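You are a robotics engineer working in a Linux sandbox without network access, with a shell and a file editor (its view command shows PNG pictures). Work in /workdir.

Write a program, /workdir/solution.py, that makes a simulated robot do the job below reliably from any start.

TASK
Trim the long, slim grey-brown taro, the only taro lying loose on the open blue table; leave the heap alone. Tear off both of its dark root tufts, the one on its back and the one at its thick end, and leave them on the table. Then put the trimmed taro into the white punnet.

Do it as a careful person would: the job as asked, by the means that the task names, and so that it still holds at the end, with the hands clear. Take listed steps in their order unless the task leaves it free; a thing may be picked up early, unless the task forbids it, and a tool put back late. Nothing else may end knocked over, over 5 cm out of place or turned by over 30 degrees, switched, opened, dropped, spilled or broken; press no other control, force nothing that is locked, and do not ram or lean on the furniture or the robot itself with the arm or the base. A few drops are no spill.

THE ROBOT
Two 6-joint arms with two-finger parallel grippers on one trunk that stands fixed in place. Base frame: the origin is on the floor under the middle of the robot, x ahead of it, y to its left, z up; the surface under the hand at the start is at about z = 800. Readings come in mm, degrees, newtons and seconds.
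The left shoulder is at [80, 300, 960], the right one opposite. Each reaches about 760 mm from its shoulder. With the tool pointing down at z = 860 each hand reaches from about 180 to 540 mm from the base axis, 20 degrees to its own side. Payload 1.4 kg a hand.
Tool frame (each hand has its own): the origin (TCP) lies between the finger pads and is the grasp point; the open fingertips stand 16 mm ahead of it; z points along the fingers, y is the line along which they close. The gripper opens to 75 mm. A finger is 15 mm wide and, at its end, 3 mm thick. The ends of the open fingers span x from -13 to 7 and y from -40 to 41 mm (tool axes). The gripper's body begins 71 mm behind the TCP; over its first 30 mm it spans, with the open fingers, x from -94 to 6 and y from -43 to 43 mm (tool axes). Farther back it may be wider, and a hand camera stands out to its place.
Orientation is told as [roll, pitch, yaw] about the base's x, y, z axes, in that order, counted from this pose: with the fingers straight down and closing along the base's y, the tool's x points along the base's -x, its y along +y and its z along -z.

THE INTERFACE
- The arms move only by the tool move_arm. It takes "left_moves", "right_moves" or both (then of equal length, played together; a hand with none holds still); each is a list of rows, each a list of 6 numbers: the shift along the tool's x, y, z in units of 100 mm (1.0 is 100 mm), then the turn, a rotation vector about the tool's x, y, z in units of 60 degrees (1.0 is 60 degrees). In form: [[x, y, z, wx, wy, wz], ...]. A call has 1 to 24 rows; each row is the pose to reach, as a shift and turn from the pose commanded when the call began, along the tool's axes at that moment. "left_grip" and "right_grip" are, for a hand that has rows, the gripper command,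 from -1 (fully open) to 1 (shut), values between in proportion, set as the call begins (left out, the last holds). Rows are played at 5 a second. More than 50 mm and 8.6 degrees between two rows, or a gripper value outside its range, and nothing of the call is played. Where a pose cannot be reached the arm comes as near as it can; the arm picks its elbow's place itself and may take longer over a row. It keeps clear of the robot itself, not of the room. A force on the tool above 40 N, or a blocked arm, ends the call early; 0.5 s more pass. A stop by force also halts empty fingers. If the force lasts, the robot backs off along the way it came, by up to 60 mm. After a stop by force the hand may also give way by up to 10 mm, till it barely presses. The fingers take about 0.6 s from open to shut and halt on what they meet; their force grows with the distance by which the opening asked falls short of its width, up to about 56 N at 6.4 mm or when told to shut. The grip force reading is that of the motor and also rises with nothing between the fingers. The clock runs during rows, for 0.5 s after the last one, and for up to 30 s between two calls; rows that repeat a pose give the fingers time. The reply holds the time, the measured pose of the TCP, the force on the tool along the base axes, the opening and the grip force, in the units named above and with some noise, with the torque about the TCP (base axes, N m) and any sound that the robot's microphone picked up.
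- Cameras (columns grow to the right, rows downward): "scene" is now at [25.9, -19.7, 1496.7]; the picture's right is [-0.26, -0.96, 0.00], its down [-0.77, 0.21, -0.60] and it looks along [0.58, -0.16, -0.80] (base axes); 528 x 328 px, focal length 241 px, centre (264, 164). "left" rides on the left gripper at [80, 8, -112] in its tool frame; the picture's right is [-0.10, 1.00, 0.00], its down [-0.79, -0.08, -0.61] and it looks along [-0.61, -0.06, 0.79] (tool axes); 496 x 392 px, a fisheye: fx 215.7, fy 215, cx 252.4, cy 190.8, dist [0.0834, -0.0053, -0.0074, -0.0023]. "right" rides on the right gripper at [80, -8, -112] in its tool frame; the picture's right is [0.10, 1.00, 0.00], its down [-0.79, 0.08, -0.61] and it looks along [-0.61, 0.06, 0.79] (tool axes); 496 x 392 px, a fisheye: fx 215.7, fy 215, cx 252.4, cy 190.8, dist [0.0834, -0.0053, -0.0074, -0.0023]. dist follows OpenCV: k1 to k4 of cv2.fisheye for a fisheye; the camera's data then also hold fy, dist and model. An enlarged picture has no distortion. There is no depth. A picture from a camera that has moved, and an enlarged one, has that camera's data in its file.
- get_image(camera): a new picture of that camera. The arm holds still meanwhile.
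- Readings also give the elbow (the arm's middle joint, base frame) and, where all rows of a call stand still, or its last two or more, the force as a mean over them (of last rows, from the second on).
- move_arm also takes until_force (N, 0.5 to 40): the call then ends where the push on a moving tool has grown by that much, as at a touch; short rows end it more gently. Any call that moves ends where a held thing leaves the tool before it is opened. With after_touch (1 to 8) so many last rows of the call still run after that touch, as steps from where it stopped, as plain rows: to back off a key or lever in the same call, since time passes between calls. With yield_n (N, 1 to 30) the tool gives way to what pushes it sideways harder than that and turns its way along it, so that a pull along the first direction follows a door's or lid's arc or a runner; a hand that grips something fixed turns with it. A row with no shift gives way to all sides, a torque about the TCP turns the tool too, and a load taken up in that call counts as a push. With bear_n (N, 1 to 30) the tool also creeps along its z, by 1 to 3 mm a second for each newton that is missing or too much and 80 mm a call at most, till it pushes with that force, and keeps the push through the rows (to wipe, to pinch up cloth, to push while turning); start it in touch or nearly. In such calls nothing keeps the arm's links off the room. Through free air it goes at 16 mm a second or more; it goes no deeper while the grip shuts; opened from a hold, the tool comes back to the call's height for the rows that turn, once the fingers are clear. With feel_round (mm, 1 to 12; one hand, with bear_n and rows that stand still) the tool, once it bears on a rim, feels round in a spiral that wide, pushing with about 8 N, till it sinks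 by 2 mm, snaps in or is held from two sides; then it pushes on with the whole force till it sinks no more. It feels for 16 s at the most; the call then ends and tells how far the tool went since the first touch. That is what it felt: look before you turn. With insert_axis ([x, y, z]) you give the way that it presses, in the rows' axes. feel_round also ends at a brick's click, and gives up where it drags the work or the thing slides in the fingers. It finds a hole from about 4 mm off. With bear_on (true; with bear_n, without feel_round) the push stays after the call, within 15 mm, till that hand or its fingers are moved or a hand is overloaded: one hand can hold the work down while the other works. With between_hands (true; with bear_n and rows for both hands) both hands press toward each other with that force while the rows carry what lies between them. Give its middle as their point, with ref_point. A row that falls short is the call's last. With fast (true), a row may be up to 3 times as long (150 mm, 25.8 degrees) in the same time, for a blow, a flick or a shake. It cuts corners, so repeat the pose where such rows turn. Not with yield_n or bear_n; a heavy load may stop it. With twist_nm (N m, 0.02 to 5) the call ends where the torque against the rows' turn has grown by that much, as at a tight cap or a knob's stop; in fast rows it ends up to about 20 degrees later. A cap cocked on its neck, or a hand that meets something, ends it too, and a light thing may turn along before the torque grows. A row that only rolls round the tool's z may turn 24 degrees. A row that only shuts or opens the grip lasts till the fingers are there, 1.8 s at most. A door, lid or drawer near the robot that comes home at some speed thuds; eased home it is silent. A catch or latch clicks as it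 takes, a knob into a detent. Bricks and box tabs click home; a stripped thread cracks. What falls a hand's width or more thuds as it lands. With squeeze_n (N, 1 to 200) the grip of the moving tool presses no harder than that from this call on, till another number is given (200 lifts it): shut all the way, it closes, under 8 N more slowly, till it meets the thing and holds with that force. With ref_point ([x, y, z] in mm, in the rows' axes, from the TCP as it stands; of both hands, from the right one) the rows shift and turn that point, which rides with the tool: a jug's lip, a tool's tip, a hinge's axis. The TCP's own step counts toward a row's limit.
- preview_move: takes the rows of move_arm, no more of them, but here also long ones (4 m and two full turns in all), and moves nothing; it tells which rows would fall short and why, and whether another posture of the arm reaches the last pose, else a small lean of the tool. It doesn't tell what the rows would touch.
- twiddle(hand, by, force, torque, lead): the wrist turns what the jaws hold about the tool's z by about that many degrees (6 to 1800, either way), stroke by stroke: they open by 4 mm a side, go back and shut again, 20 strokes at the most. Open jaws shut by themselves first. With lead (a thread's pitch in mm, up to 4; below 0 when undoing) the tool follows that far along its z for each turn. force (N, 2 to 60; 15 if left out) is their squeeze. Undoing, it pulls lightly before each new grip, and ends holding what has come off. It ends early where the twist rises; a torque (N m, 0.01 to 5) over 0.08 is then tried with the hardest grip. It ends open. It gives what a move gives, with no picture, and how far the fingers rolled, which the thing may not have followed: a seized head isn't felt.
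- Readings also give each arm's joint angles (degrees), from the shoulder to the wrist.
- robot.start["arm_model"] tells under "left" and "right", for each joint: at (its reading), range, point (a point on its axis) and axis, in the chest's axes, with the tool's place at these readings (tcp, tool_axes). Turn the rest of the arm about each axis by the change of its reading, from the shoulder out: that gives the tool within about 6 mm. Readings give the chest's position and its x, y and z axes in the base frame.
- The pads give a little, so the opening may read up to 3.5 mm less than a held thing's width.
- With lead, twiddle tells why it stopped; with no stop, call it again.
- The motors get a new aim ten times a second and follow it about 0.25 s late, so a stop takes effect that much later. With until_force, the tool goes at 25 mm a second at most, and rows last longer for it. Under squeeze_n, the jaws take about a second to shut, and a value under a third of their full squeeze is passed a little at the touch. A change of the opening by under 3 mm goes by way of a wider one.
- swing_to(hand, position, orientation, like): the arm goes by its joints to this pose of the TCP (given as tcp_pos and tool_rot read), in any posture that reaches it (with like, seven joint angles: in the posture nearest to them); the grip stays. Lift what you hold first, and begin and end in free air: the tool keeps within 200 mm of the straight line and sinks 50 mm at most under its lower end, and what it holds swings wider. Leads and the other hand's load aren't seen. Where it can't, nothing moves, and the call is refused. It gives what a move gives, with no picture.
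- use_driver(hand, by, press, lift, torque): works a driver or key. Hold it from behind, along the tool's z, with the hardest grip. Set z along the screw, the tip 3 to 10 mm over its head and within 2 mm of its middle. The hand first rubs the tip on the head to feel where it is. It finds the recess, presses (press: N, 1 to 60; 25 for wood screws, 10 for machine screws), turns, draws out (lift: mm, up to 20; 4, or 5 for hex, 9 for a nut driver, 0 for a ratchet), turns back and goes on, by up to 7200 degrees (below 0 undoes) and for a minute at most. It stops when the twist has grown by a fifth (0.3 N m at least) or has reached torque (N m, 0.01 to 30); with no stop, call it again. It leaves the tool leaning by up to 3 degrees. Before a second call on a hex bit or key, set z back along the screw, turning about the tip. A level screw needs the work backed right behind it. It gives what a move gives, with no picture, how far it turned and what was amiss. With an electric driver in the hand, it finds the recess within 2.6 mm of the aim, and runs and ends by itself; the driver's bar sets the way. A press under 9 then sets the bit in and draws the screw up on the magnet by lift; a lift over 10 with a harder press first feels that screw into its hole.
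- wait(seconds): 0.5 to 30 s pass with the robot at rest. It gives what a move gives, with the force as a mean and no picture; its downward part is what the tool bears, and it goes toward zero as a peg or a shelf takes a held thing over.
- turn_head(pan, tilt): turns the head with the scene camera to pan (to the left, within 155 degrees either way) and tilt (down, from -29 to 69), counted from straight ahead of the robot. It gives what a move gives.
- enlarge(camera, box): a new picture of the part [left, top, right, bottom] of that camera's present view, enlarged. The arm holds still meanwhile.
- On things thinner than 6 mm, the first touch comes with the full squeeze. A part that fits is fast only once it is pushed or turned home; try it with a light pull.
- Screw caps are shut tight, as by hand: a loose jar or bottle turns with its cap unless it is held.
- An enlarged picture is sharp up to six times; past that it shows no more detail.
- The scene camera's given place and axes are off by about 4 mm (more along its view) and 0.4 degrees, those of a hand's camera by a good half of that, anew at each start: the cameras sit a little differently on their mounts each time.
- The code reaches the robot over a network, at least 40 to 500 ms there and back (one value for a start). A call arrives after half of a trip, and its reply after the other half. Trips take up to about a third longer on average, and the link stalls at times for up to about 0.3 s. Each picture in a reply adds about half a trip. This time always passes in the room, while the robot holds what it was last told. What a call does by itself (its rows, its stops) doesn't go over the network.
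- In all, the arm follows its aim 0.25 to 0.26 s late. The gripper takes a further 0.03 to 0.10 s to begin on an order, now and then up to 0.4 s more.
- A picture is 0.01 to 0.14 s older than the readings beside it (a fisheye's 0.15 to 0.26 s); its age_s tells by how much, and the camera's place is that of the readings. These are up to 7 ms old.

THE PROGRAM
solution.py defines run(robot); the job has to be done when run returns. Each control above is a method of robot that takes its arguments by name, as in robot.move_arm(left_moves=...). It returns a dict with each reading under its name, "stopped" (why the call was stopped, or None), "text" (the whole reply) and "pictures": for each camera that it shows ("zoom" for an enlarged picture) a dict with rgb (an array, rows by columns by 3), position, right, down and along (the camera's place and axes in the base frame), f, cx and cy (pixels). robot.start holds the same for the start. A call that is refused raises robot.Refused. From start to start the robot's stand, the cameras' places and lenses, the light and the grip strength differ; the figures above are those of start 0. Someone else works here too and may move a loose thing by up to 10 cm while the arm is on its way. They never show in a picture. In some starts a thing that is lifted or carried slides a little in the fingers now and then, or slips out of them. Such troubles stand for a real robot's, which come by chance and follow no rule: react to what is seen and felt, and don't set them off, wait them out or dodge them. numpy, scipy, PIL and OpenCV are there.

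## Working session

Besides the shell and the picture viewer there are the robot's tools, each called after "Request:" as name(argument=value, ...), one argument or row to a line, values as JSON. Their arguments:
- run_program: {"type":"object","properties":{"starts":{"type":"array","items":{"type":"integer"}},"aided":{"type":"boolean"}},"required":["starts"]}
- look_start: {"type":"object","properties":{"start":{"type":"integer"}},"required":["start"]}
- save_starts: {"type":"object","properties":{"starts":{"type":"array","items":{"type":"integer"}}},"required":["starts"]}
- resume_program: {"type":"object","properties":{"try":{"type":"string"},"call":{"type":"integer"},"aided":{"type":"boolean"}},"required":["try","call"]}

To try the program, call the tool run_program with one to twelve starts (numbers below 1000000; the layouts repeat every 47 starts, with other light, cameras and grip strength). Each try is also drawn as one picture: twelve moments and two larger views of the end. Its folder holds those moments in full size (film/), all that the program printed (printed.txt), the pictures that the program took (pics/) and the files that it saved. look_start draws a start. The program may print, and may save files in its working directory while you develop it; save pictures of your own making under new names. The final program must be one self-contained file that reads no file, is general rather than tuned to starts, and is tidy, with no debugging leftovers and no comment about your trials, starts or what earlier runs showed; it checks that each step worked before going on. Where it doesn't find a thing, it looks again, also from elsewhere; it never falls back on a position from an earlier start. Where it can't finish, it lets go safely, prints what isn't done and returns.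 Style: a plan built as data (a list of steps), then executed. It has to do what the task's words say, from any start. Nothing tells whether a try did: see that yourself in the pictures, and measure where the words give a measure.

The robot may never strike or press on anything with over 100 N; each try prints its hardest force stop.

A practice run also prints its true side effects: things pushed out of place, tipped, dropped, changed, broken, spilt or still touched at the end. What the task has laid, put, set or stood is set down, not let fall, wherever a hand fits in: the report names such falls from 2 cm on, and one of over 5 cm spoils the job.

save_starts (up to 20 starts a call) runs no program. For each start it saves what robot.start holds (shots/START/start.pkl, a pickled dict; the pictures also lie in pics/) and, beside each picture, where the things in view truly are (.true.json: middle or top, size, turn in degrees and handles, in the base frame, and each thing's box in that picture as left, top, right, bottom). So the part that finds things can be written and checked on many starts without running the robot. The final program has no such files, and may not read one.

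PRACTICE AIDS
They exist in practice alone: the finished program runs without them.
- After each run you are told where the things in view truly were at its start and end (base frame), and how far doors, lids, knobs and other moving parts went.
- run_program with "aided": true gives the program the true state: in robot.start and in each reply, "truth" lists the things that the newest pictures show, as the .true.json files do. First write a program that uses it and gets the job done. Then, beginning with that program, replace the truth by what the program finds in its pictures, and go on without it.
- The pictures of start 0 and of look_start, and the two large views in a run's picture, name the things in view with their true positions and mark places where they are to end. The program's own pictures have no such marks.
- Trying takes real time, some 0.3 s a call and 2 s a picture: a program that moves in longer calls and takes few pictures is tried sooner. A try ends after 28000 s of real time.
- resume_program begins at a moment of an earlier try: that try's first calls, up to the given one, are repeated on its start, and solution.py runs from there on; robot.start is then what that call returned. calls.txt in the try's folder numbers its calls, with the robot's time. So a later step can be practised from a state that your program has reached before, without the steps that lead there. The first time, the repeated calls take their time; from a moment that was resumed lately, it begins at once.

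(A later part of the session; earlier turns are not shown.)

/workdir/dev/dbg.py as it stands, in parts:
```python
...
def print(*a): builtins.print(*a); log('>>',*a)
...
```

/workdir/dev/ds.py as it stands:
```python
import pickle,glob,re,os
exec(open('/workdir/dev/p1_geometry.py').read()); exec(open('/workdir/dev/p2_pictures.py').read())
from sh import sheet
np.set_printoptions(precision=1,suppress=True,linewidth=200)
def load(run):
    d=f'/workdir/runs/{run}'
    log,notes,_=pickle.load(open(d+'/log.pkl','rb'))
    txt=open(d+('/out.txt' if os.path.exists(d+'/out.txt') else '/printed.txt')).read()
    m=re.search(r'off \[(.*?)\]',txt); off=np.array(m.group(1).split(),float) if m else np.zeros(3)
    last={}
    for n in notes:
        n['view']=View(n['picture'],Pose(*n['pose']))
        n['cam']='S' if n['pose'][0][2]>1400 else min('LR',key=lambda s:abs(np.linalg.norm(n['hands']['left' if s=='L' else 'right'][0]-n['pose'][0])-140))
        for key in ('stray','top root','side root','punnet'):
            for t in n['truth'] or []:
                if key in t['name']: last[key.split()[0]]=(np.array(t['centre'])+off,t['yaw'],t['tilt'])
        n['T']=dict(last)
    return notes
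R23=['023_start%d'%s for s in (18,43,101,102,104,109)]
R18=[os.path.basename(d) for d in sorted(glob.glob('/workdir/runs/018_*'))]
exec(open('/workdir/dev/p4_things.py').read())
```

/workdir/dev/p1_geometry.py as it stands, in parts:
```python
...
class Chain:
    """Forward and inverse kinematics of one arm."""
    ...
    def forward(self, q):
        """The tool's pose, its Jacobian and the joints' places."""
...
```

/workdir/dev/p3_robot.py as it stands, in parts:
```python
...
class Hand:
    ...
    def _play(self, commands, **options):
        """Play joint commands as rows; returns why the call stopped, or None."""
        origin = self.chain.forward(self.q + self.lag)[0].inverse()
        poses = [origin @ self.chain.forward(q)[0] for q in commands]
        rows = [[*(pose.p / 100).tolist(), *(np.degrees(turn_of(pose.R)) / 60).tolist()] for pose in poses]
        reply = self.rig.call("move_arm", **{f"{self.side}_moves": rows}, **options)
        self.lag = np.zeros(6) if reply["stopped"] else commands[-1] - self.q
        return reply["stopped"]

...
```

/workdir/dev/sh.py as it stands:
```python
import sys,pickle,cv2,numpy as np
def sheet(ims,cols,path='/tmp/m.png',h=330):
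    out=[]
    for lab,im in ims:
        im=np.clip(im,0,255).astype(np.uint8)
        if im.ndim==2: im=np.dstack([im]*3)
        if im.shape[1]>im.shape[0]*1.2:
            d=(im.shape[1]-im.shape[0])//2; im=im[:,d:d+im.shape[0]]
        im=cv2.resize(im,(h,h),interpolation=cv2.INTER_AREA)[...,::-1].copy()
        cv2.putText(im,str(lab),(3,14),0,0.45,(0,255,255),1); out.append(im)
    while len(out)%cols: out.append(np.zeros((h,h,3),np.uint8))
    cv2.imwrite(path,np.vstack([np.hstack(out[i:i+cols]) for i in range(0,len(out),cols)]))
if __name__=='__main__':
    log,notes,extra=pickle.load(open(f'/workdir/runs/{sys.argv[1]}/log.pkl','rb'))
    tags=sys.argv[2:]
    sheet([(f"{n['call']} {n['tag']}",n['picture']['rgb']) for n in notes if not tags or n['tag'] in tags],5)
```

```bash
cd /workdir/dev; cat > e13.py <<'E'
from ds import *
import sys
np.set_printoptions(precision=2)
for run,side,a,b in (('025_start110','left',59,72),('025_start114','right',76,95)):
    log,notes,M=pickle.load(open(f'/workdir/runs/{run}/log.pkl','rb')); C=Chain(log[0][2],side)
    print(run)
    for m in M:
        if m['side']==side and a<=m['call']<=b:
            d=np.degrees
            print(m['call'],len(m['cmd']),'dq',d(m['q1']-m['q0']),'lag',d(m['cmd'][-1]-m['q1']),C.forward(m['q1'])[0].p.round(1))
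    print(np.degrees(M[-1]['q1']),[ (np.degrees(m['q1'])) for m in M if m['side']==side and m['call']<=b][-1])
E
python3 e13.py
```

```text
025_start110
60 4 dq [ 0.1  -0.89 -0.46  1.12  0.28 -0.07] lag [-0.11 -0.8  -0.74  1.12 -0.14  0.07] [551.  121.7 829.9]
61 4 dq [  1.88  11.2  -22.88  18.92   0.69 -15.04] lag [ 0.23  1.92 -2.81  2.56  0.08  0.08] [539.  109.3 831.4]
63 5 dq [ 0.24  3.71 -9.09 -1.41  0.05  0.3 ] lag [ 0.13  0.73 -0.8   7.38 -0.47  0.61] [566.2 103.4 837.2]
64 5 dq [-0.18  0.66 -0.25  1.1  -0.04  0.28] lag [ 0.05 -0.54 -0.85 10.79 -0.66  0.51] [562.7 105.4 832.6]
65 5 dq [ 0.15 -2.58  2.52  1.03 -0.08  0.11] lag [ 0.01  0.93 -3.41 13.42 -0.77  0.36] [556.  104.8 844.6]
66 3 dq [-0.1  -0.17  1.52  1.1  -0.07  0.01] lag [-0.07  2.41 -6.91 15.22 -0.83  0.08] [548.  106.7 840.1]
67 2 dq [-0.02  0.21 -0.05  0.21  0.   -0.03] lag [-0.03  3.51 -9.93 17.06 -0.91 -0.17] [547.1 107.  838.6]
68 2 dq [ 0.04 -0.88  0.81  0.17  0.02 -0.01] lag [ -0.02   5.54 -13.79  18.79  -1.02  -0.38] [545.5 106.9 842.8]
69 5 dq [-0.11  0.03  0.49 -0.21 -0.22  0.03] lag [  0.06   7.34 -15.93  18.33  -0.9   -0.48] [544.8 107.5 840.9]
70 4 dq [ 0.15  1.17 -2.02 -1.    0.03 -0.24] lag [  0.1    8.01 -15.99  19.14  -0.76  -0.35] [551.8 105.3 838.9]
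71 4 dq [-0.03  0.6   0.5  -0.13  0.09 -0.  ] lag [  0.02   8.36 -17.01  19.94  -0.74  -0.13] [549.4 106.1 831.5]
[ 23.44  67.52  29.38  60.95  42.82 -58.21] [ 7.92 74.91 30.04 76.33 57.84 74.87]
025_start114
76 3 dq [-0.03 -0.04  0.03 -0.07 -0.11 -0.31] lag [-0.05 -0.88 -0.31  0.18 -0.11 -0.12] [418.  -7. 879.]
77 7 dq [ -1.51  37.97 -61.96  27.9  -24.06 -24.71] lag [-0.1   0.6  -0.35  0.19 -0.21 -0.11] [508.9 104.  877.4]
79 5 dq [ 2.24  8.14 -6.97 -2.84  0.99  2.7 ] lag [ 0.14  0.29  0.44 -0.8   0.19  0.21] [510.1 132.4 840. ]
81 9 dq [  2.19   7.36 -10.19   1.57   1.17   1.99] lag [ 0.09  0.97 -1.42  0.99  0.36  0.19] [505.8 156.6 821. ]
82 2 dq [-0.16  1.05 -2.73  1.56  0.12  0.03] lag [-0.06  0.15  0.66 -0.14  0.25 -0.14] [508.4 156.  823.8]
83 2 dq [ 0.03  0.21  0.85 -0.88 -0.02 -0.03] lag [-0.07 -1.42  1.37 -0.43  0.04 -0.49] [507.9 156.  817.8]
84 3 dq [-0.06 -1.02  1.87 -0.58 -0.1  -0.26] lag [-0.05 -1.06  0.12  0.15 -0.04 -0.35] [506.8 154.5 818.3]
85 3 dq [ 0.1  -0.3  -1.85  1.07  0.07  0.07] lag [-0.07 -0.59  0.44 -0.18 -0.09 -0.2 ] [508.7 157.2 831. ]
86 4 dq [-0.16 -0.03  2.35 -1.53 -0.12 -0.07] lag [-0.03  0.3  -1.    0.6  -0.09 -0.06] [507.7 154.5 819.6]
88 2 dq [-0.06 -0.65  0.91 -0.66  0.09  0.4 ] lag [-0.29  0.93 -2.44  1.58 -0.25 -0.12] [508.6 154.3 822. ]
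89 2 dq [-0.04  0.95 -3.1   2.04 -0.05 -0.09] lag [-0.32  0.48 -0.57  0.38 -0.42 -0.5 ] [509.9 154.9 827.5]
90 2 dq [-0.12 -0.36  1.87 -0.89 -0.29 -0.58] lag [-0.25  0.38 -0.04 -0.35 -0.19 -0.03] [508.7 152.9 821.6]
91 2 dq [ 0.03  0.84 -1.86  0.17  0.02  0.48] lag [-0.17 -0.32  0.99 -0.6   0.22  0.31] [511.1 155.5 823.9]
92 2 dq [ 0.06 -0.44  0.68 -0.09  0.49  0.07] lag [-0.18 -0.91  1.29 -0.61  0.05  0.15] [510.9 154.6 824. ]
93 2 dq [-0.07 -0.07  0.98 -0.33 -0.09 -0.07] lag [-0.18 -1.06  0.82 -0.32 -0.45 -0.  ] [509.7 152.9 819.3]
94 5 dq [-0.32 -0.21  0.36  0.57  0.1   0.02] lag [ 0.14 -0.85  0.47 -0.89 -0.55 -0.02] [510.3 148.5 818.2]
95 4 dq [-0.86 -1.74  3.57 -1.52 -0.84  6.62] lag [-0.31 -0.29 -1.49  1.01 -0.43  0.01] [507.5 141.3 818.5]
[-0.93 29.27 89.6  63.56 89.42 -2.93] [ 37.2   74.79  30.84  39.51  52.85 -33.5 ]
```

```bash
cd /workdir/dev; cat > e14.py <<'E'
from ds import *
log,notes,M=pickle.load(open(f'/workdir/runs/025_start110/log.pkl','rb'))
for i in (61,63,64): print(i,log[i][2]['text'].split('time_s')[0][:500],log[i][2]['left_contact_force'],log[i][2]['left_ft_torque'],log[i][2]['left_joint angles'])
print(set(k for _,_,r in log for k in r))
import collections
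c=collections.Counter()
for d in glob.glob('/workdir/runs/025_*'):
    log,notes,M=pickle.load(open(d+'/log.pkl','rb'))
    for n,k,r in log:
        if n=='move_arm': c[re.sub(r'[-\d.]+','#',r['text'].split('time_s')[0])[:200]]+=1
for k,v in c.most_common(8): print(v,k)
E
python3 e14.py; cat ../runs/025_start110/calls.txt | sed -n 62,66p | cut -c1-200
```

```text
61  [-12.4, 0.7, -0.1] [-0.08, -0.02, 0.09] [7.8, 72.4, 0.0, 35.2, 75.7, 58.1, 74.4]
63  [2.5, -0.3, -3.4] [-0.18, -0.69, -0.03] [8.0, 76.1, 0.0, 26.2, 74.2, 58.1, 74.7]
64  [-5.6, -1.1, -3.6] [-0.13, -1.28, 0.0] [7.8, 76.4, 0.0, 26.5, 75.0, 58.0, 75.1]
{'left_gripper_force', '9.94 times; it has an f, cx and cy of its own', '3.38 times; it has an f, cx and cy of its own', 'left_contact_force', 'right_tcp_pos', 'right_gripper_force', 'left_tool_rot', 'chest axes', 'right_mean force', '10.93 times; it has an f, cx and cy of its own', '9.65 times; it has an f, cx and cy of its own', 'left hand out of reach, approached as far as the arm can', 'left_tcp_pos', '4.43 times; it has an f, cx and cy of its own', 'left_ft_torque', 'left_elbow', 'arm_model', '2.78 times; it has an f, cx and cy of its own', '1.82 times; it has an f, cx and cy of its own', '4.05 times; it has an f, cx and cy of its own', '3.18 times; it has an f, cx and cy of its own', 'right_gripper_width', 'head pan, tilt', 'left_mean force', '2.55 times; it has an f, cx and cy of its own', '10.25 times; it has an f, cx and cy of its own', 'time_s', 'right_ft_torque', 'right_tool_rot', '2.81 times; it has an f, cx and cy of its own', 'left_gripper_width', 'chest position', 'text', 'left_joint angles', 'right_contact_force', 'right_elbow', 'truth', "left joints allow a turn about the tool's z of", 'stopped', 'taken', "right joints allow a turn about the tool's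 z of", 'heard', '3.52 times; it has an f, cx and cy of its own', '1.72 times; it has an f, cx and cy of its own', 'pictures', 'right_joint angles'}
427 
62 65.5 s get_image
63 67.9 s move_arm
64 69.8 s move_arm
65 71.4 s move_arm
66 72.7 s move_arm
```

View /workdir/runs/025_start110/film.png

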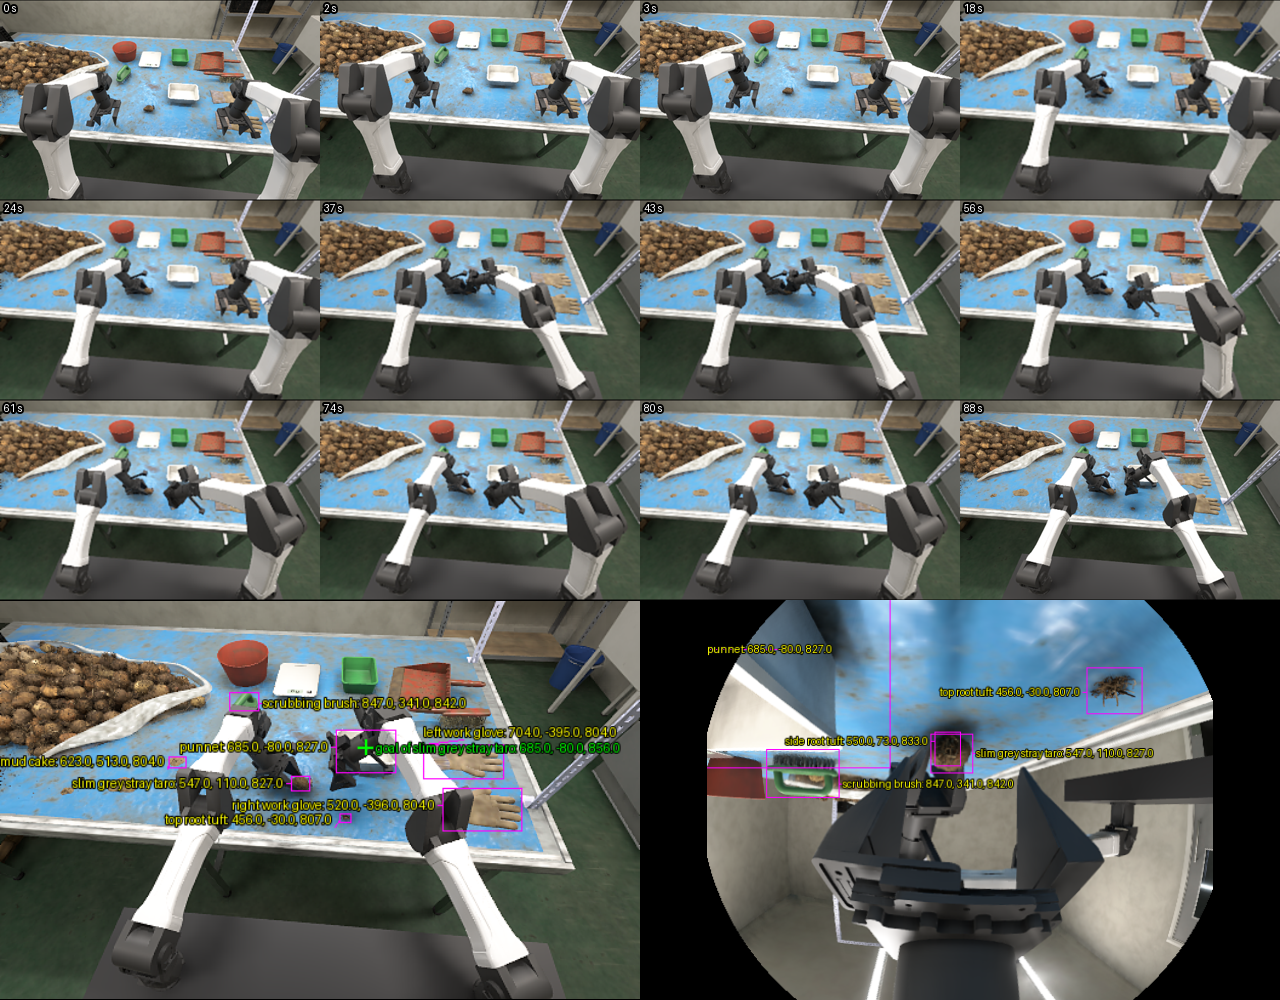

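```bash
cd /workdir/dev; cat > e14.py <<'E'
from ds import *
log,notes,M=pickle.load(open(f'/workdir/runs/025_start110/log.pkl','rb'))
print([l for l in log[63][2]['text'].split('\n') if 'truth' not in l and not l.startswith(('left_','right_','chest'))][:8])
for d in sorted(glob.glob('/workdir/runs/025_*')):
    log,notes,M=pickle.load(open(d+'/log.pkl','rb'))
    for m in M:
        r=log[m['call']][2]
        if 'out of reach' in r['text'] or m['cmd'][-1][2]<np.radians(36): print(d[-3:],m['call'],m['side'],np.degrees(m['cmd'][-1]),np.degrees(m['q1']),[v for k,v in r.items() if 'out of reach' in k])
E
python3 e14.py | cut -c1-420 | head -24
```

```text
['time_s: 67.9', "left joints allow a turn about the tool's z of: [0.0, -40.0]", 'head pan, tilt: [4.9, 55.0]']
110 61 left [ 8.  74.1 32.8 78.  58.1 74.5] [ 7.8 72.2 35.6 75.5 58.1 74.4] []
110 63 left [ 8.1 76.6 25.7 81.4 57.6 75.3] [ 8.  75.9 26.5 74.1 58.1 74.7] []
110 64 left [ 7.9 76.  25.4 86.  57.4 75.5] [ 7.8 76.5 26.3 75.2 58.1 75. ] []
110 65 left [ 8.  74.9 25.4 89.6 57.2 75.5] [ 8.  74.  28.8 76.2 58.  75.1] []
110 66 left [ 7.8 76.2 23.4 92.5 57.1 75.2] [ 7.9 73.8 30.3 77.3 57.9 75.1] []
110 67 left [ 7.8 77.5 20.3 94.6 57.  74.9] [ 7.9 74.  30.3 77.5 57.9 75.1] ['row 1 (row 1: joint 4 at its end (1 is at the shoulder); short by 3.0 mm and 1.0 degrees)']
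110 68 left [ 7.9 78.7 17.3 96.5 56.9 74.7] [ 7.9 73.1 31.1 77.7 57.9 75.1] []
110 69 left [ 7.9 80.5 15.6 95.8 56.8 74.6] [ 7.8 73.1 31.6 77.5 57.7 75.1] []
110 70 left [ 8.1 82.3 13.6 95.6 57.  74.5] [ 8.  74.3 29.5 76.5 57.7 74.9] []
110 71 left [ 7.9 83.3 13.  96.3 57.1 74.7] [ 7.9 74.9 30.  76.3 57.8 74.9] []
110 76 right [ 23.3  68.4  25.5  63.2  42.3 -58.5] [ 23.5  66.   29.3  60.2  42.8 -58.2] []
110 78 right [ 23.3  68.4  25.5  63.2  42.3 -58.5] [ 23.4  67.3  29.4  62.4  42.8 -58.3] []
110 79 right [ 23.3  68.4  25.5  63.2  42.3 -58.5] [ 23.4  67.5  29.4  61.   42.8 -58.2] []
114 81 right [ 38.9  77.5  25.5  41.6  53.8 -39.9] [ 38.8  76.6  26.9  40.6  53.5 -40.1] []
114 82 right [ 38.6  77.8  24.9  42.   53.8 -40.2] [ 38.7  77.6  24.2  42.1  53.6 -40. ] []
114 83 right [ 38.6  76.4  26.4  40.8  53.6 -40.6] [ 38.7  77.8  25.1  41.3  53.6 -40.1] []
114 84 right [ 38.6  75.7  27.1  40.8  53.4 -40.7] [ 38.6  76.8  26.9  40.7  53.5 -40.3] []
114 85 right [ 38.7  75.9  25.5  41.6  53.4 -40.5] [ 38.7  76.5  25.1  41.7  53.5 -40.3] []
114 86 right [ 38.6  76.8  26.4  40.8  53.3 -40.4] [ 38.6  76.5  27.4  40.2  53.4 -40.3] []
114 88 right [ 38.2  76.7  25.9  41.1  53.2 -40.1] [ 38.5  75.8  28.3  39.6  53.5 -39.9] []
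114 89 right [ 38.2  77.2  24.7  42.   53.  -40.5] [ 38.5  76.8  25.2  41.6  53.4 -40. ] []
114 90 right [ 38.1  76.8  27.1  40.4  53.  -40.6] [ 38.4  76.4  27.1  40.7  53.2 -40.6] []
114 91 right [ 38.2  76.9  26.2  40.3  53.4 -39.8] [ 38.4  77.2  25.2  40.9  53.2 -40.1] []
```

```bash
cd /workdir/dev; cat > e15.py <<'E'
from ds import *
seen={}
for d in sorted(glob.glob('/workdir/runs/0*')):
    try: log=pickle.load(open(d+'/log.pkl','rb'))
    except Exception: continue
    log=log[0] if isinstance(log,tuple) else log
    try:
        for n,k,r in log:
            for s in ('left','right'):
                q=r.get(s+'_joint angles')
                if q and q[4]>66: seen[(s[0],int(q[4]//3*3),int(q[5]//20*20),int(q[6]//30*30))]=(d[-12:],round(float(np.linalg.norm(r[s+'_ft_torque'])),1))
    except Exception as e: pass
for k in sorted(seen): print(k,seen[k])
E
python3 e15.py | tr '\n' ' ' | cut -c1-3000
```

```text
('l', 66, 40, 60) ('025_start114', 0.1) ('l', 66, 60, 60) ('025_start112', 0.0) ('l', 66, 80, -90) ('s/010_start0', 0.1) ('l', 69, 40, 60) ('025_start114', 0.0) ('l', 72, 40, 60) ('025_start110', 0.7) ('l', 72, 60, 60) ('/023_start43', 0.1) ('l', 72, 80, -90) ('s/010_start0', 0.1) ('l', 75, 40, 60) ('025_start112', 0.1) ('l', 75, 60, 60) ('023_start102', 0.1) ('l', 78, 40, 60) ('025_start114', 0.0) ('l', 78, 60, 60) ('023_start104', 0.1) ('l', 81, 40, 60) ('025_start114', 0.1) 
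```

```bash
cd /workdir/dev; wc -l p*.py dbg.py; cat p1_geometry.py p2_pictures.py
```

```text
  154 p1_geometry.py
  198 p2_pictures.py
  206 p3_robot.py
  210 p4_things.py
  108 p5_space.py
  414 p6_job.py
   16 pinch.py
   62 dbg.py
 1368 total
"""Tear the two root tufts off the loose taro, leave them on the table and put the taro into the punnet.

The left hand holds the taro down while the right one pinches each tuft off; the right one then packs it.
Lengths are in millimetres and angles in degrees, except for joint angles and rotation vectors (radians).
"""
import itertools
from collections import namedtuple

import cv2
import numpy as np
from scipy.optimize import least_squares
from scipy.spatial import cKDTree
from scipy.spatial.transform import Rotation

TABLE_Z = 800.0
UP = np.array([0.0, 0.0, 1.0])


class Trouble(Exception):
    """A step did not work out."""


# ------------------------------------------------------------------ geometry

def unit(v):
    return v / (np.linalg.norm(v, axis=-1, keepdims=True) + 1e-12)


def turn(vector):
    """Rotation matrix of a rotation vector in radians."""
    return cv2.Rodrigues(np.asarray(vector, float))[0]


def turn_of(matrix):
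    return Rotation.from_matrix(matrix).as_rotvec()


def tool_axes(azimuth, slope, roll=0.0):
    """Axes of a tool that points towards azimuth and by slope below the level (degrees)."""
    return Rotation.from_euler("ZYZ", [azimuth, slope + 90, roll], degrees=True).as_matrix()


def azimuth_of(v):
    return np.degrees(np.arctan2(v[1], v[0]))


def wrapped(angle):
    return (angle + 180) % 360 - 180


def wire(corners, spacing):
    """Points along a closed polygon."""
    corners = np.array(corners, float)
    return np.vstack([np.linspace(a, b, int(np.linalg.norm(b - a) / spacing) + 1, endpoint=False)
                      for a, b in zip(corners, np.roll(corners, -1, 0))])


def block(low, high, spacing):
    """Points that fill a box."""
    return np.array(list(itertools.product(*(np.linspace(a, b, int((b - a) / spacing) + 2) for a, b in zip(low, high)))))


def ranked(*options):
    """All combinations of the options, those nearest to the first value of each coming first."""
    best = [option[0] for option in options]
    return sorted(itertools.product(*options), key=lambda choice: np.abs(np.subtract(choice, best)).sum())


BALL = unit(block([-1] * 3, [1] * 3, 0.7))


class Pose:
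    """A place p and axes R in the base frame."""

    def __init__(self, p, R):
        self.p, self.R = np.array(p, float), np.array(R, float)

    def __matmul__(self, other):
        return Pose(self.outer(other.p), self.R @ other.R)

    def inverse(self):
        return Pose(-self.p @ self.R, self.R.T)

    def outer(self, points):
        return np.asarray(points) @ self.R.T + self.p

    def inner(self, points):
        return (np.asarray(points) - self.p) @ self.R

    def shifted(self, shift):
        return Pose(self.p + shift, self.R)

    def raised(self, height):
        return self.shifted(height * UP)

    def backed(self, distance):
        return self.shifted(-distance * self.R[:, 2])

    def nudged(self, twist):
        return Pose(self.p + twist[:3], turn(twist[3:]) @ self.R)

    def twist_to(self, other):
        return np.r_[other.p - self.p, turn_of(other.R @ self.R.T)]


def level_pose(place, heading):
    return Pose(place, turn(np.radians(heading) * UP))


class Chain:
    """Forward and inverse kinematics of one arm."""

    def __init__(self, start, side):
        model = start["arm_model"][side]
        chest = Pose(start["chest position"], np.transpose(start["chest axes"]))
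        self.joints = real = [i for i, (low, high) in enumerate(model["range"]) if high > low]
        self.home = np.radians(model["at"])[real]
        self.low, self.high = np.radians(model["range"])[real].T
        self.points = chest.outer(np.array(model["point"])[real])
        self.axes = unit(np.array(model["axis"])[real] @ chest.R.T)
        self.tool = chest @ Pose(model["tcp"], turn(turn_of(np.transpose(model["tool_axes"]))))

    def forward(self, q):
        """The tool's pose, its Jacobian and the joints' places."""
        R, t = np.eye(3), np.zeros(3)
        points, axes = np.empty((6, 3)), np.empty((6, 3))
        for i in range(6):
            points[i], axes[i] = R @ self.points[i] + t, R @ self.axes[i]
            R = R @ turn(self.axes[i] * (q[i] - self.home[i]))
            t = points[i] - R @ self.points[i]
        pose = Pose(t, R) @ self.tool
        return pose, np.vstack([np.cross(axes, pose.p - points).T, axes.T]), points

    def solve(self, goal, q, bounded=True):
        """Joint angles near q that reach goal, or None."""
        weight = np.array([1, 1, 1, 150, 150, 150.0])
        for _ in range(30):
            pose, jacobian, _ = self.forward(q)
            error, jacobian = weight * pose.twist_to(goal), weight[:, None] * jacobian
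            if np.linalg.norm(error) < 0.03:
                return q
            step = np.linalg.solve(jacobian.T @ jacobian + 30 * np.eye(6), jacobian.T @ error)
            moved = q + step * min(1.0, 0.5 / np.abs(step).max())
            moved = np.clip(moved, self.low, self.high) if bounded else moved
            if np.abs(moved - q).max() < 1e-5:
                break
            q = moved
        return None if bounded else q

    def margin(self, q):
        """Degrees left to the nearest joint stop."""
        return np.degrees(np.minimum(q - self.low, self.high - q).min())


# ------------------------------------------------------------------ pictures

def blur(image, sigma):
    return cv2.GaussianBlur(np.asarray(image, np.float32), (0, 0), sigma)


def sample(image, pixels):
    pixels = np.clip(pixels, -1e4, 1e4).astype(np.float32)
    return cv2.remap(np.asarray(image, np.float32), pixels[..., 0], pixels[..., 1], cv2.INTER_LINEAR)


def disc(radius):
    return cv2.getStructuringElement(cv2.MORPH_ELLIPSE, (2 * int(round(radius)) + 1,) * 2)


class View:
    """A picture with its camera; pose overrides the camera's place as read."""

    ANGLES = np.linspace(0, 1.45, 300)

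    def __init__(self, picture, pose=None):
        self.picture, self.rgb = picture, np.asarray(picture["rgb"])
        axes = np.transpose([picture["right"], picture["down"], picture["along"]])
        self.pose = pose or Pose(picture["position"], turn(turn_of(axes)))
        self.focal = np.array([picture["f"], picture.get("fy", picture["f"])])
        self.centre = np.array([picture["cx"], picture["cy"]]) - 0.5
        self.fisheye = picture["dist"] if picture.get("model") == "fisheye" else None
        self.size = np.array(self.rgb.shape[1::-1])

    def _bend(self, angle):
        return angle * np.polyval([*self.fisheye[::-1], 1.0], angle ** 2)

    def project(self, points):
        local = self.pose.inner(points)
        if self.fisheye is None:
            return self.centre + self.focal * local[..., :2] / np.maximum(local[..., 2:], 1e-3)
        angle = np.arctan2(np.linalg.norm(local[..., :2], axis=-1, keepdims=True), local[..., 2:])
        return self.centre + self.focal * unit(local[..., :2]) * self._bend(np.minimum(angle, self.ANGLES[-1]))

    def rays(self, pixels):
        flat = (np.asarray(pixels, float) - self.centre) / self.focal
        radius = np.linalg.norm(flat, axis=-1, keepdims=True)
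        if self.fisheye is None:
            angle = np.arctan(radius)
        else:
            angle = np.interp(radius, self._bend(self.ANGLES), self.ANGLES)
        return np.concatenate([unit(flat) * np.sin(angle), np.cos(angle)], -1) @ self.pose.R.T

    def on_level(self, pixels, z):
        rays = self.rays(pixels)
        return self.pose.p + rays * (z - self.pose.p[2]) / np.minimum(rays[..., 2:], -1e-3)

    def pixels(self):
        return np.dstack(np.meshgrid(*map(np.arange, self.size))).astype(float)

    def scale(self, point):
        """Pixels per millimetre across the line of sight at point."""
        across = unit(np.cross(point - self.pose.p, self.pose.R[:, 1]))
        return float(np.linalg.norm(self.project(point + across) - self.project(point)))

    def box(self, points):
        """The part of the picture that holds points, as enlarge takes it."""
        pixels = self.project(points)
        low = np.clip(pixels.min(0), 0, self.size - 16)
        high = np.clip(pixels.max(0), low + 16, self.size)
        return [int(x) for x in (*low, *high)]

    def tones(self, sigma=0.8):
        """Blueness (log of blue over red) and brightness."""
        rgb = blur(self.rgb, sigma) + 4
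        return np.log(rgb[..., 2] / rgb[..., 0]), rgb.mean(2)

    def bare_table(self):
        """Blueness, and the mask of what is well lit table top."""
        blueness, brightness = self.tones()
        blue = blueness > 0.3
        lit = brightness > 0.5 * (np.median(brightness[blue]) if blue.any() else 255)
        return blueness, lit & (blur(blue & lit, 6) > 0.15)


class Camera:
    """One of the robot's cameras, with its colours and brightness balanced on the table top."""

    def __init__(self, robot, name):
        self.robot, self.name, self.gains = robot, name, np.ones(3, np.float32)
        self.view = self.picture()
        x, y, _ = np.moveaxis(self.view.on_level(self.view.pixels(), TABLE_Z), -1, 0)
        blueness, brightness = (tone[(400 < x) & (x < 750) & (abs(y) < 450)] for tone in self.view.tones())
        lit = brightness > 0.6 * np.percentile(brightness, 75)
        cast = np.percentile(blueness[lit], 90) - 0.65
        self.gains = (np.exp([cast / 2, 0, -cast / 2]) * 160 / np.median(brightness[lit])).astype(np.float32)
        self.view = self._balanced(self.view.picture, self.view.pose)

    def _balanced(self, picture, pose):
        return View({**picture, "rgb": np.asarray(picture["rgb"]) * self.gains}, pose)

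    def picture(self, pose=None):
        """A new picture; it becomes the present view."""
        self.view = self._balanced(self.robot.get_image(camera=self.name)["pictures"][self.name], pose)
        return self.view

    def closeup(self, point, radius):
        """An enlarged picture of the ball round point, for a camera that has not moved since its present view."""
        sight = np.asarray(point, float) - self.view.pose.p
        across = unit(np.cross(sight, self.view.pose.R[:, 1]))
        along = unit(np.cross(sight, across))
        box = self.view.box(point + radius * np.array([across, -across, along, -along]))
        return self._balanced(self.robot.enlarge(camera=self.name, box=box)["pictures"]["zoom"], self.view.pose)


class TableMap:
    """The stains of the table top as the head sees them; hand cameras are placed against it."""

    CORNER, CELL, SHAPE = np.array([200.0, -500.0]), 1.25, (880, 560)
    ROUNDS = ((20, 40, 20, 5.0), (16, 10, 16, 2.0), (14, 4, 12, 1.0))  # patch, reach, spacing, tolerance

    def __init__(self):
        self.blueness = np.zeros(self.SHAPE, np.float32)
        self.known = np.zeros(self.SHAPE, bool)

    def add(self, view):
        xy = self.CORNER + self.CELL * np.dstack(np.meshgrid(*map(np.arange, self.SHAPE[::-1])))
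        pixels = view.project(np.dstack([xy, np.full(self.SHAPE, TABLE_Z)]))
        blueness, bare = view.bare_table()
        new = (sample(bare, pixels) > 0.99) & ~self.known
        self.blueness[new] = sample(blueness, pixels)[new]
        self.known |= new

    def _render(self, view):
        pixels = view.pixels()
        cells = (view.on_level(pixels, TABLE_Z)[..., :2] - self.CORNER) / self.CELL
        return sample(self.blueness, cells), (sample(self.known, cells) > 0.9) & (view.rays(pixels)[..., 2] < -0.15)

    @staticmethod
    def _detail(image, mask):
        fine, coarse = (blur(image * mask, s) / (blur(mask, s) + 1e-3) for s in (1.2, 8))
        return (fine - coarse) * mask

    @staticmethod
    def _match(expected, seen, usable, half, reach, spacing):
        """Pairs of pixels that show the same patch of table."""
        seen = np.pad(seen, reach)
        pairs = []
        for y, x in itertools.product(*(range(half, n - half, spacing) for n in expected.shape)):
            patch = np.s_[y - half:y + half + 1, x - half:x + half + 1]
            if usable[patch].mean() < 0.9 or expected[patch].std() < 0.015:
                continue
            window = seen[y - half:y + half + 1 + 2 * reach, x - half:x + half + 1 + 2 * reach]
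            score = cv2.matchTemplate(window, expected[patch], cv2.TM_CCOEFF_NORMED)
            _, best, _, (i, j) = cv2.minMaxLoc(score)
            if best > 0.55 and 0 < i < 2 * reach and 0 < j < 2 * reach:
                di, dj = (0.5 * (a - c) / min(a - 2 * b + c, -1e-6)
                          for a, b, c in (score[j, i - 1:i + 2], score[j - 1:j + 2, i]))
                pairs.append([(x, y), (x + i - reach + di, y + j - reach + dj)])
        return np.array(pairs).reshape(-1, 2, 2)

    def locate(self, view):
        """The camera's true pose, or None if too little of the table is recognised."""
        blueness, bare = view.bare_table()
        seen = self._detail(blueness, bare)
        for half, reach, spacing, tolerance in self.ROUNDS:
            rendered, known = self._render(view)
            pairs = self._match(self._detail(rendered, known), seen, known & bare, half, reach, spacing)
            if len(pairs) < 10:
                return None
            points = view.on_level(pairs[:, 0], TABLE_Z)

            def misses(twist):
                return View(view.picture, view.pose.nudged(twist)).project(points) - pairs[:, 1]

            def cost(twist):
                return np.r_[misses(twist).ravel() / tolerance, twist[:3] / 15, twist[3:] / 0.1]

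            twist = np.zeros(6)
            for width in (2.4, 0.6):
                twist = least_squares(cost, twist, loss="cauchy", f_scale=width, x_scale=[1] * 3 + [0.01] * 3).x
            agreeing = np.linalg.norm(misses(twist), axis=1) < 1.5
            view = View(view.picture, view.pose.nudged(twist))
        return view.pose if agreeing.sum() >= max(25, 0.4 * len(agreeing)) else None


def find_fingertip(view, expected):
    """The pixel of the apex of the dark finger that should end at the point expected, or None."""
    scale, (u, v) = view.scale(expected), view.project(expected)
    left, top = int(u - 14 * scale), int(v - 12 * scale)
    if min(left, top) < 0:
        return None
    window = view.tones()[1][top:int(v + 20 * scale), left:int(u + 14 * scale)]
    dark = window < (0.65 * np.percentile(window, 8) + 0.35 * np.percentile(window, 70))
    dark = cv2.morphologyEx(dark.astype(np.uint8), cv2.MORPH_OPEN, disc(0.4 * scale))
    _, labels = cv2.connectedComponents(dark)
    if not labels[-1].any():
        return None
    rows, columns = np.nonzero(labels == np.bincount(labels[-1][labels[-1] > 0]).argmax())
    apex = np.array([columns[rows <= rows.min() + 0.6 * scale].mean() + left, rows.min() + top])
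    return apex if np.linalg.norm(apex - (u, v)) < 9 * scale else None
```

```bash
cd /workdir/dev; cat p3_robot.py
```

```text
# ------------------------------------------------------------------ the robot

class Hand:
    """One arm. Poses are true ones: the readings, corrected by what its camera saw of the table."""

    FULL_OPENING, REACH = 75.0, 760.0
    FRICTION_LAG = np.radians([0.25, 0.65, 0.5, 0.4, 0.35, 0.35])
    JOINT_DOUBT = np.radians([0.7, 0.7, 0.7, 2.5, 2.5, 3.0])
    FINGER = wire([(5, 16), (-6, 16), (-22, 0), (-42, -20), (-60, -40), (-85, -55), (-100, -60), (3, -60)], 7)
    BODY = np.vstack([block((-98, -45, -92), (3, 45, -60), 14), block((-75, -29, -150), (-18, 29, -92), 20),
                      block((-18, -12, -128), (70, 12, -114), 20)])

    def __init__(self, rig, side):
        self.rig, self.side = rig, side
        self.outward = 1 if side == "left" else -1
        self.chain = Chain(rig.robot.start, side)
        self.q, self.lag = self.chain.home, np.zeros(6)
        self.bias = np.zeros(9)  # six joint offsets and a shift
        self.doubt = np.diag(np.r_[self.JOINT_DOUBT, 8.0, 8.0, 4.0] ** 2)
        self.take_readings()
        self.q_seen, self.home = self.q, self.pose
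        self.camera = Camera(rig.robot, side)
        self.mount, self.calibrated = self.read.inverse() @ self.camera.view.pose, False
        self.load = None

    def reading(self, name):
        return self.rig.readings[f"{self.side}_{name}"]

    @property
    def opening(self):
        return self.reading("gripper_width")

    def take_readings(self):
        turned = Rotation.from_euler("xyz", self.reading("tool_rot"), degrees=True).as_matrix()
        self.read = Pose(self.reading("tcp_pos"), turned @ np.diag([-1.0, 1.0, -1.0]))
        angles = np.radians(self.reading("joint angles"))[self.chain.joints]
        self.q = self.chain.solve(self.read, angles, bounded=False)

    def pose_at(self, q):
        return self.chain.forward(q + self.bias[:6])[0].shifted(self.bias[6:])

    @property
    def pose(self):
        return self.pose_at(self.q)

    def shape(self, opening=None):
        """Points on the fingers, body, camera and load, in the tool frame."""
        x, z = self.FINGER.T
        inner = np.full(len(z), (self.opening if opening is None else opening) / 2)
        outer = inner + np.interp(z, (-55, -20, 0, 16), (25, 10, 6, 3))
        parts = [np.c_[x, y, z] for y in (inner, outer, -inner, -outer)]
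        parts += [self.BODY, (85, 8 * self.outward, -122) + 17 * BALL]
        return np.vstack(parts + ([self.load.points] if self.load else []))

    def joints_for(self, goal, near):
        """The joint readings at which the tool is truly at goal, or None."""
        offsets = self.bias[:6]
        q = self.chain.solve(goal.shifted(-self.bias[6:]), near + offsets)
        return None if q is None or self.chain.margin(q - offsets) < 0 else q - offsets

    def posture_for(self, goal, margin=2.0):
        """Joint readings for goal that stay margin degrees off the joint stops, or None."""
        for roll in (0.0, 1.4, -1.4):
            q = self.joints_for(goal, np.r_[self.chain.home[:5], roll])
            if q is not None:
                return q if self.chain.margin(q) >= margin else None
        return None

    def calibrate(self):
        """Find where the camera sits on the hand from the open fingertips."""
        view = self.camera.closeup(self.camera.view.pose.outer(self.mount.inner([0, 0, 10])), 56)
        view.pose = self.mount
        tips = np.array([[5.2, y * (self.opening / 2 + 2.0), 16.0] for y in (-1, 1)])
        found = [find_fingertip(view, tip) for tip in tips]
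        if all(apex is not None for apex in found):
            fit = least_squares(lambda x: (view.project(tips - x) - found).ravel(), np.zeros(3))
            if np.abs(fit.fun).max() < 2.5 and np.linalg.norm(fit.x) < 12:
                self.mount, self.calibrated = self.mount.shifted(fit.x), True

    def look(self):
        """Take a picture and correct the pose by it; False if the table was not recognised."""
        view = self.camera.picture(self.pose @ self.mount)
        if not self.calibrated and self.opening > self.FULL_OPENING - 3:
            self.calibrate()
        located = self.rig.map.locate(view)
        if located is None:
            return False
        view.pose = located
        travel = min(1.0, np.abs(self.q - self.q_seen).max() / 0.6) + 0.1
        self.doubt += np.diag(np.r_[0.25 * self.JOINT_DOUBT, 1.5, 1.5, 1.5] ** 2) * travel ** 2
        gains = np.hstack([self.chain.forward(self.q + self.bias[:6])[1], np.eye(6, 3)])
        noise = np.diag([0.1] * 3 + [0.001] * 3) ** 2
        kalman = self.doubt @ gains.T @ np.linalg.inv(gains @ self.doubt @ gains.T + noise)
        for _ in range(3):
            self.bias = self.bias + kalman @ self.pose.twist_to(located @ self.mount.inverse())
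        self.doubt = self.doubt - kalman @ gains @ self.doubt
        self.q_seen = self.q
        return True

    def _play(self, commands, **options):
        """Play joint commands as rows; returns why the call stopped, or None."""
        origin = self.chain.forward(self.q + self.lag)[0].inverse()
        poses = [origin @ self.chain.forward(q)[0] for q in commands]
        rows = [[*(pose.p / 100).tolist(), *(np.degrees(turn_of(pose.R)) / 60).tolist()] for pose in poses]
        reply = self.rig.call("move_arm", **{f"{self.side}_moves": rows}, **options)
        self.lag = np.zeros(6) if reply["stopped"] else commands[-1] - self.q
        return reply["stopped"]

    def follow(self, path):
        """Go through joint positions, a row each, leading the joints by their friction."""
        commands, lag, before = [], self.lag, self.q
        for q in path:
            limit = np.maximum(self.FRICTION_LAG, np.abs(lag) - 0.25 * np.abs(q - before))
            lag = np.clip(lag + q - before, -limit, limit)
            commands.append(q + lag)
            before = q
        for first in range(0, len(commands), 24):
            stopped = self._play(commands[first:first + 24])
            if stopped:
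                raise Trouble(f"the {self.side} hand was stopped: {stopped}")

    def line(self, q, goal, step):
        """Joint positions along the straight way from q to goal, step millimetres apart, or None."""
        start = self.pose_at(q)
        twist = start.twist_to(goal)
        count = int(max(np.linalg.norm(twist[:3]) / step, np.linalg.norm(twist[3:]) / min(0.1, step / 100))) + 2
        path = [q]
        for i in range(count):
            path.append(self.joints_for(start.nudged(twist * (i + 1) / count), path[-1]))
            if path[-1] is None:
                return None
        return path[1:]

    def sweep(self, q, goal, step):
        """Joint positions along which all joints turn evenly from q to goal, or None."""
        end = self.posture_for(goal, 0)
        if end is None:
            return None
        poses = [self.pose_at(between) for between in np.linspace(q, end, 11)]
        twists = np.array([a.twist_to(b) for a, b in zip(poses, poses[1:])])
        count = 10 * max(np.linalg.norm(twists[:, :3], axis=1).max() / step,
                         np.linalg.norm(twists[:, 3:], axis=1).max() / 0.1)
        return list(np.linspace(q, end, int(count) + 3)[1:])

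    def move(self, goal, step=12.0):
        """Go straight to goal."""
        path = self.line(self.q, goal, step)
        if path is None:
            raise Trouble(f"the {self.side} hand cannot reach {np.round(goal.p)}")
        self.follow(path)

    def settle(self, goal, within=1.2, step=5.0):
        """Creep through free air until the tool is that near to goal."""
        for _ in range(6):
            if np.linalg.norm(goal.p - self.pose.p) <= within:
                return
            self.move(goal, step)
        if np.linalg.norm(goal.p - self.pose.p) > within + 4:
            raise Trouble(f"the {self.side} hand is held up")

    def lower(self, goal):
        """Ease a load down to goal without pressing on if it comes to rest earlier."""
        for _ in range(3):
            if self.pose.p[2] < goal.p[2] + 2:
                return
            self.move(goal, 4)

    def tug(self, twist):
        """Move the command on by twist in four rows, however far the tool trails it."""
        q = self.q + self.lag
        pose, commands = self.pose_at(q), []
        for _ in range(4):
            pose = pose.nudged(twist / 4)
            q = self.joints_for(pose, q)
            if q is None:
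                raise Trouble(f"the {self.side} hand cannot pull any farther")
            commands.append(q)
        return self._play(commands)

    def grip(self, opening):
        """Open the fingers to opening; 0 shuts them. Returns the opening reached."""
        command = float(np.clip(1 - 2 * opening / self.FULL_OPENING, -1, 1))
        self._play([self.q + self.lag] * (5 if opening == 0 else 3), **{f"{self.side}_grip": command})
        return self.opening


class Rig:
    """The robot: its head, its two hands and the latest readings."""

    def __init__(self, robot):
        self.robot, self.readings = robot, robot.start
        self.map = TableMap()
        robot.turn_head(pan=5, tilt=55)
        self.head = Camera(robot, "scene")
        self.left, self.right = self.hands = Hand(self, "left"), Hand(self, "right")

    def call(self, name, **arguments):
        self.readings = getattr(self.robot, name)(**arguments)
        for hand in self.hands:
            hand.take_readings()
        return self.readings

    def other(self, hand):
        return self.left if hand is self.right else self.right
```

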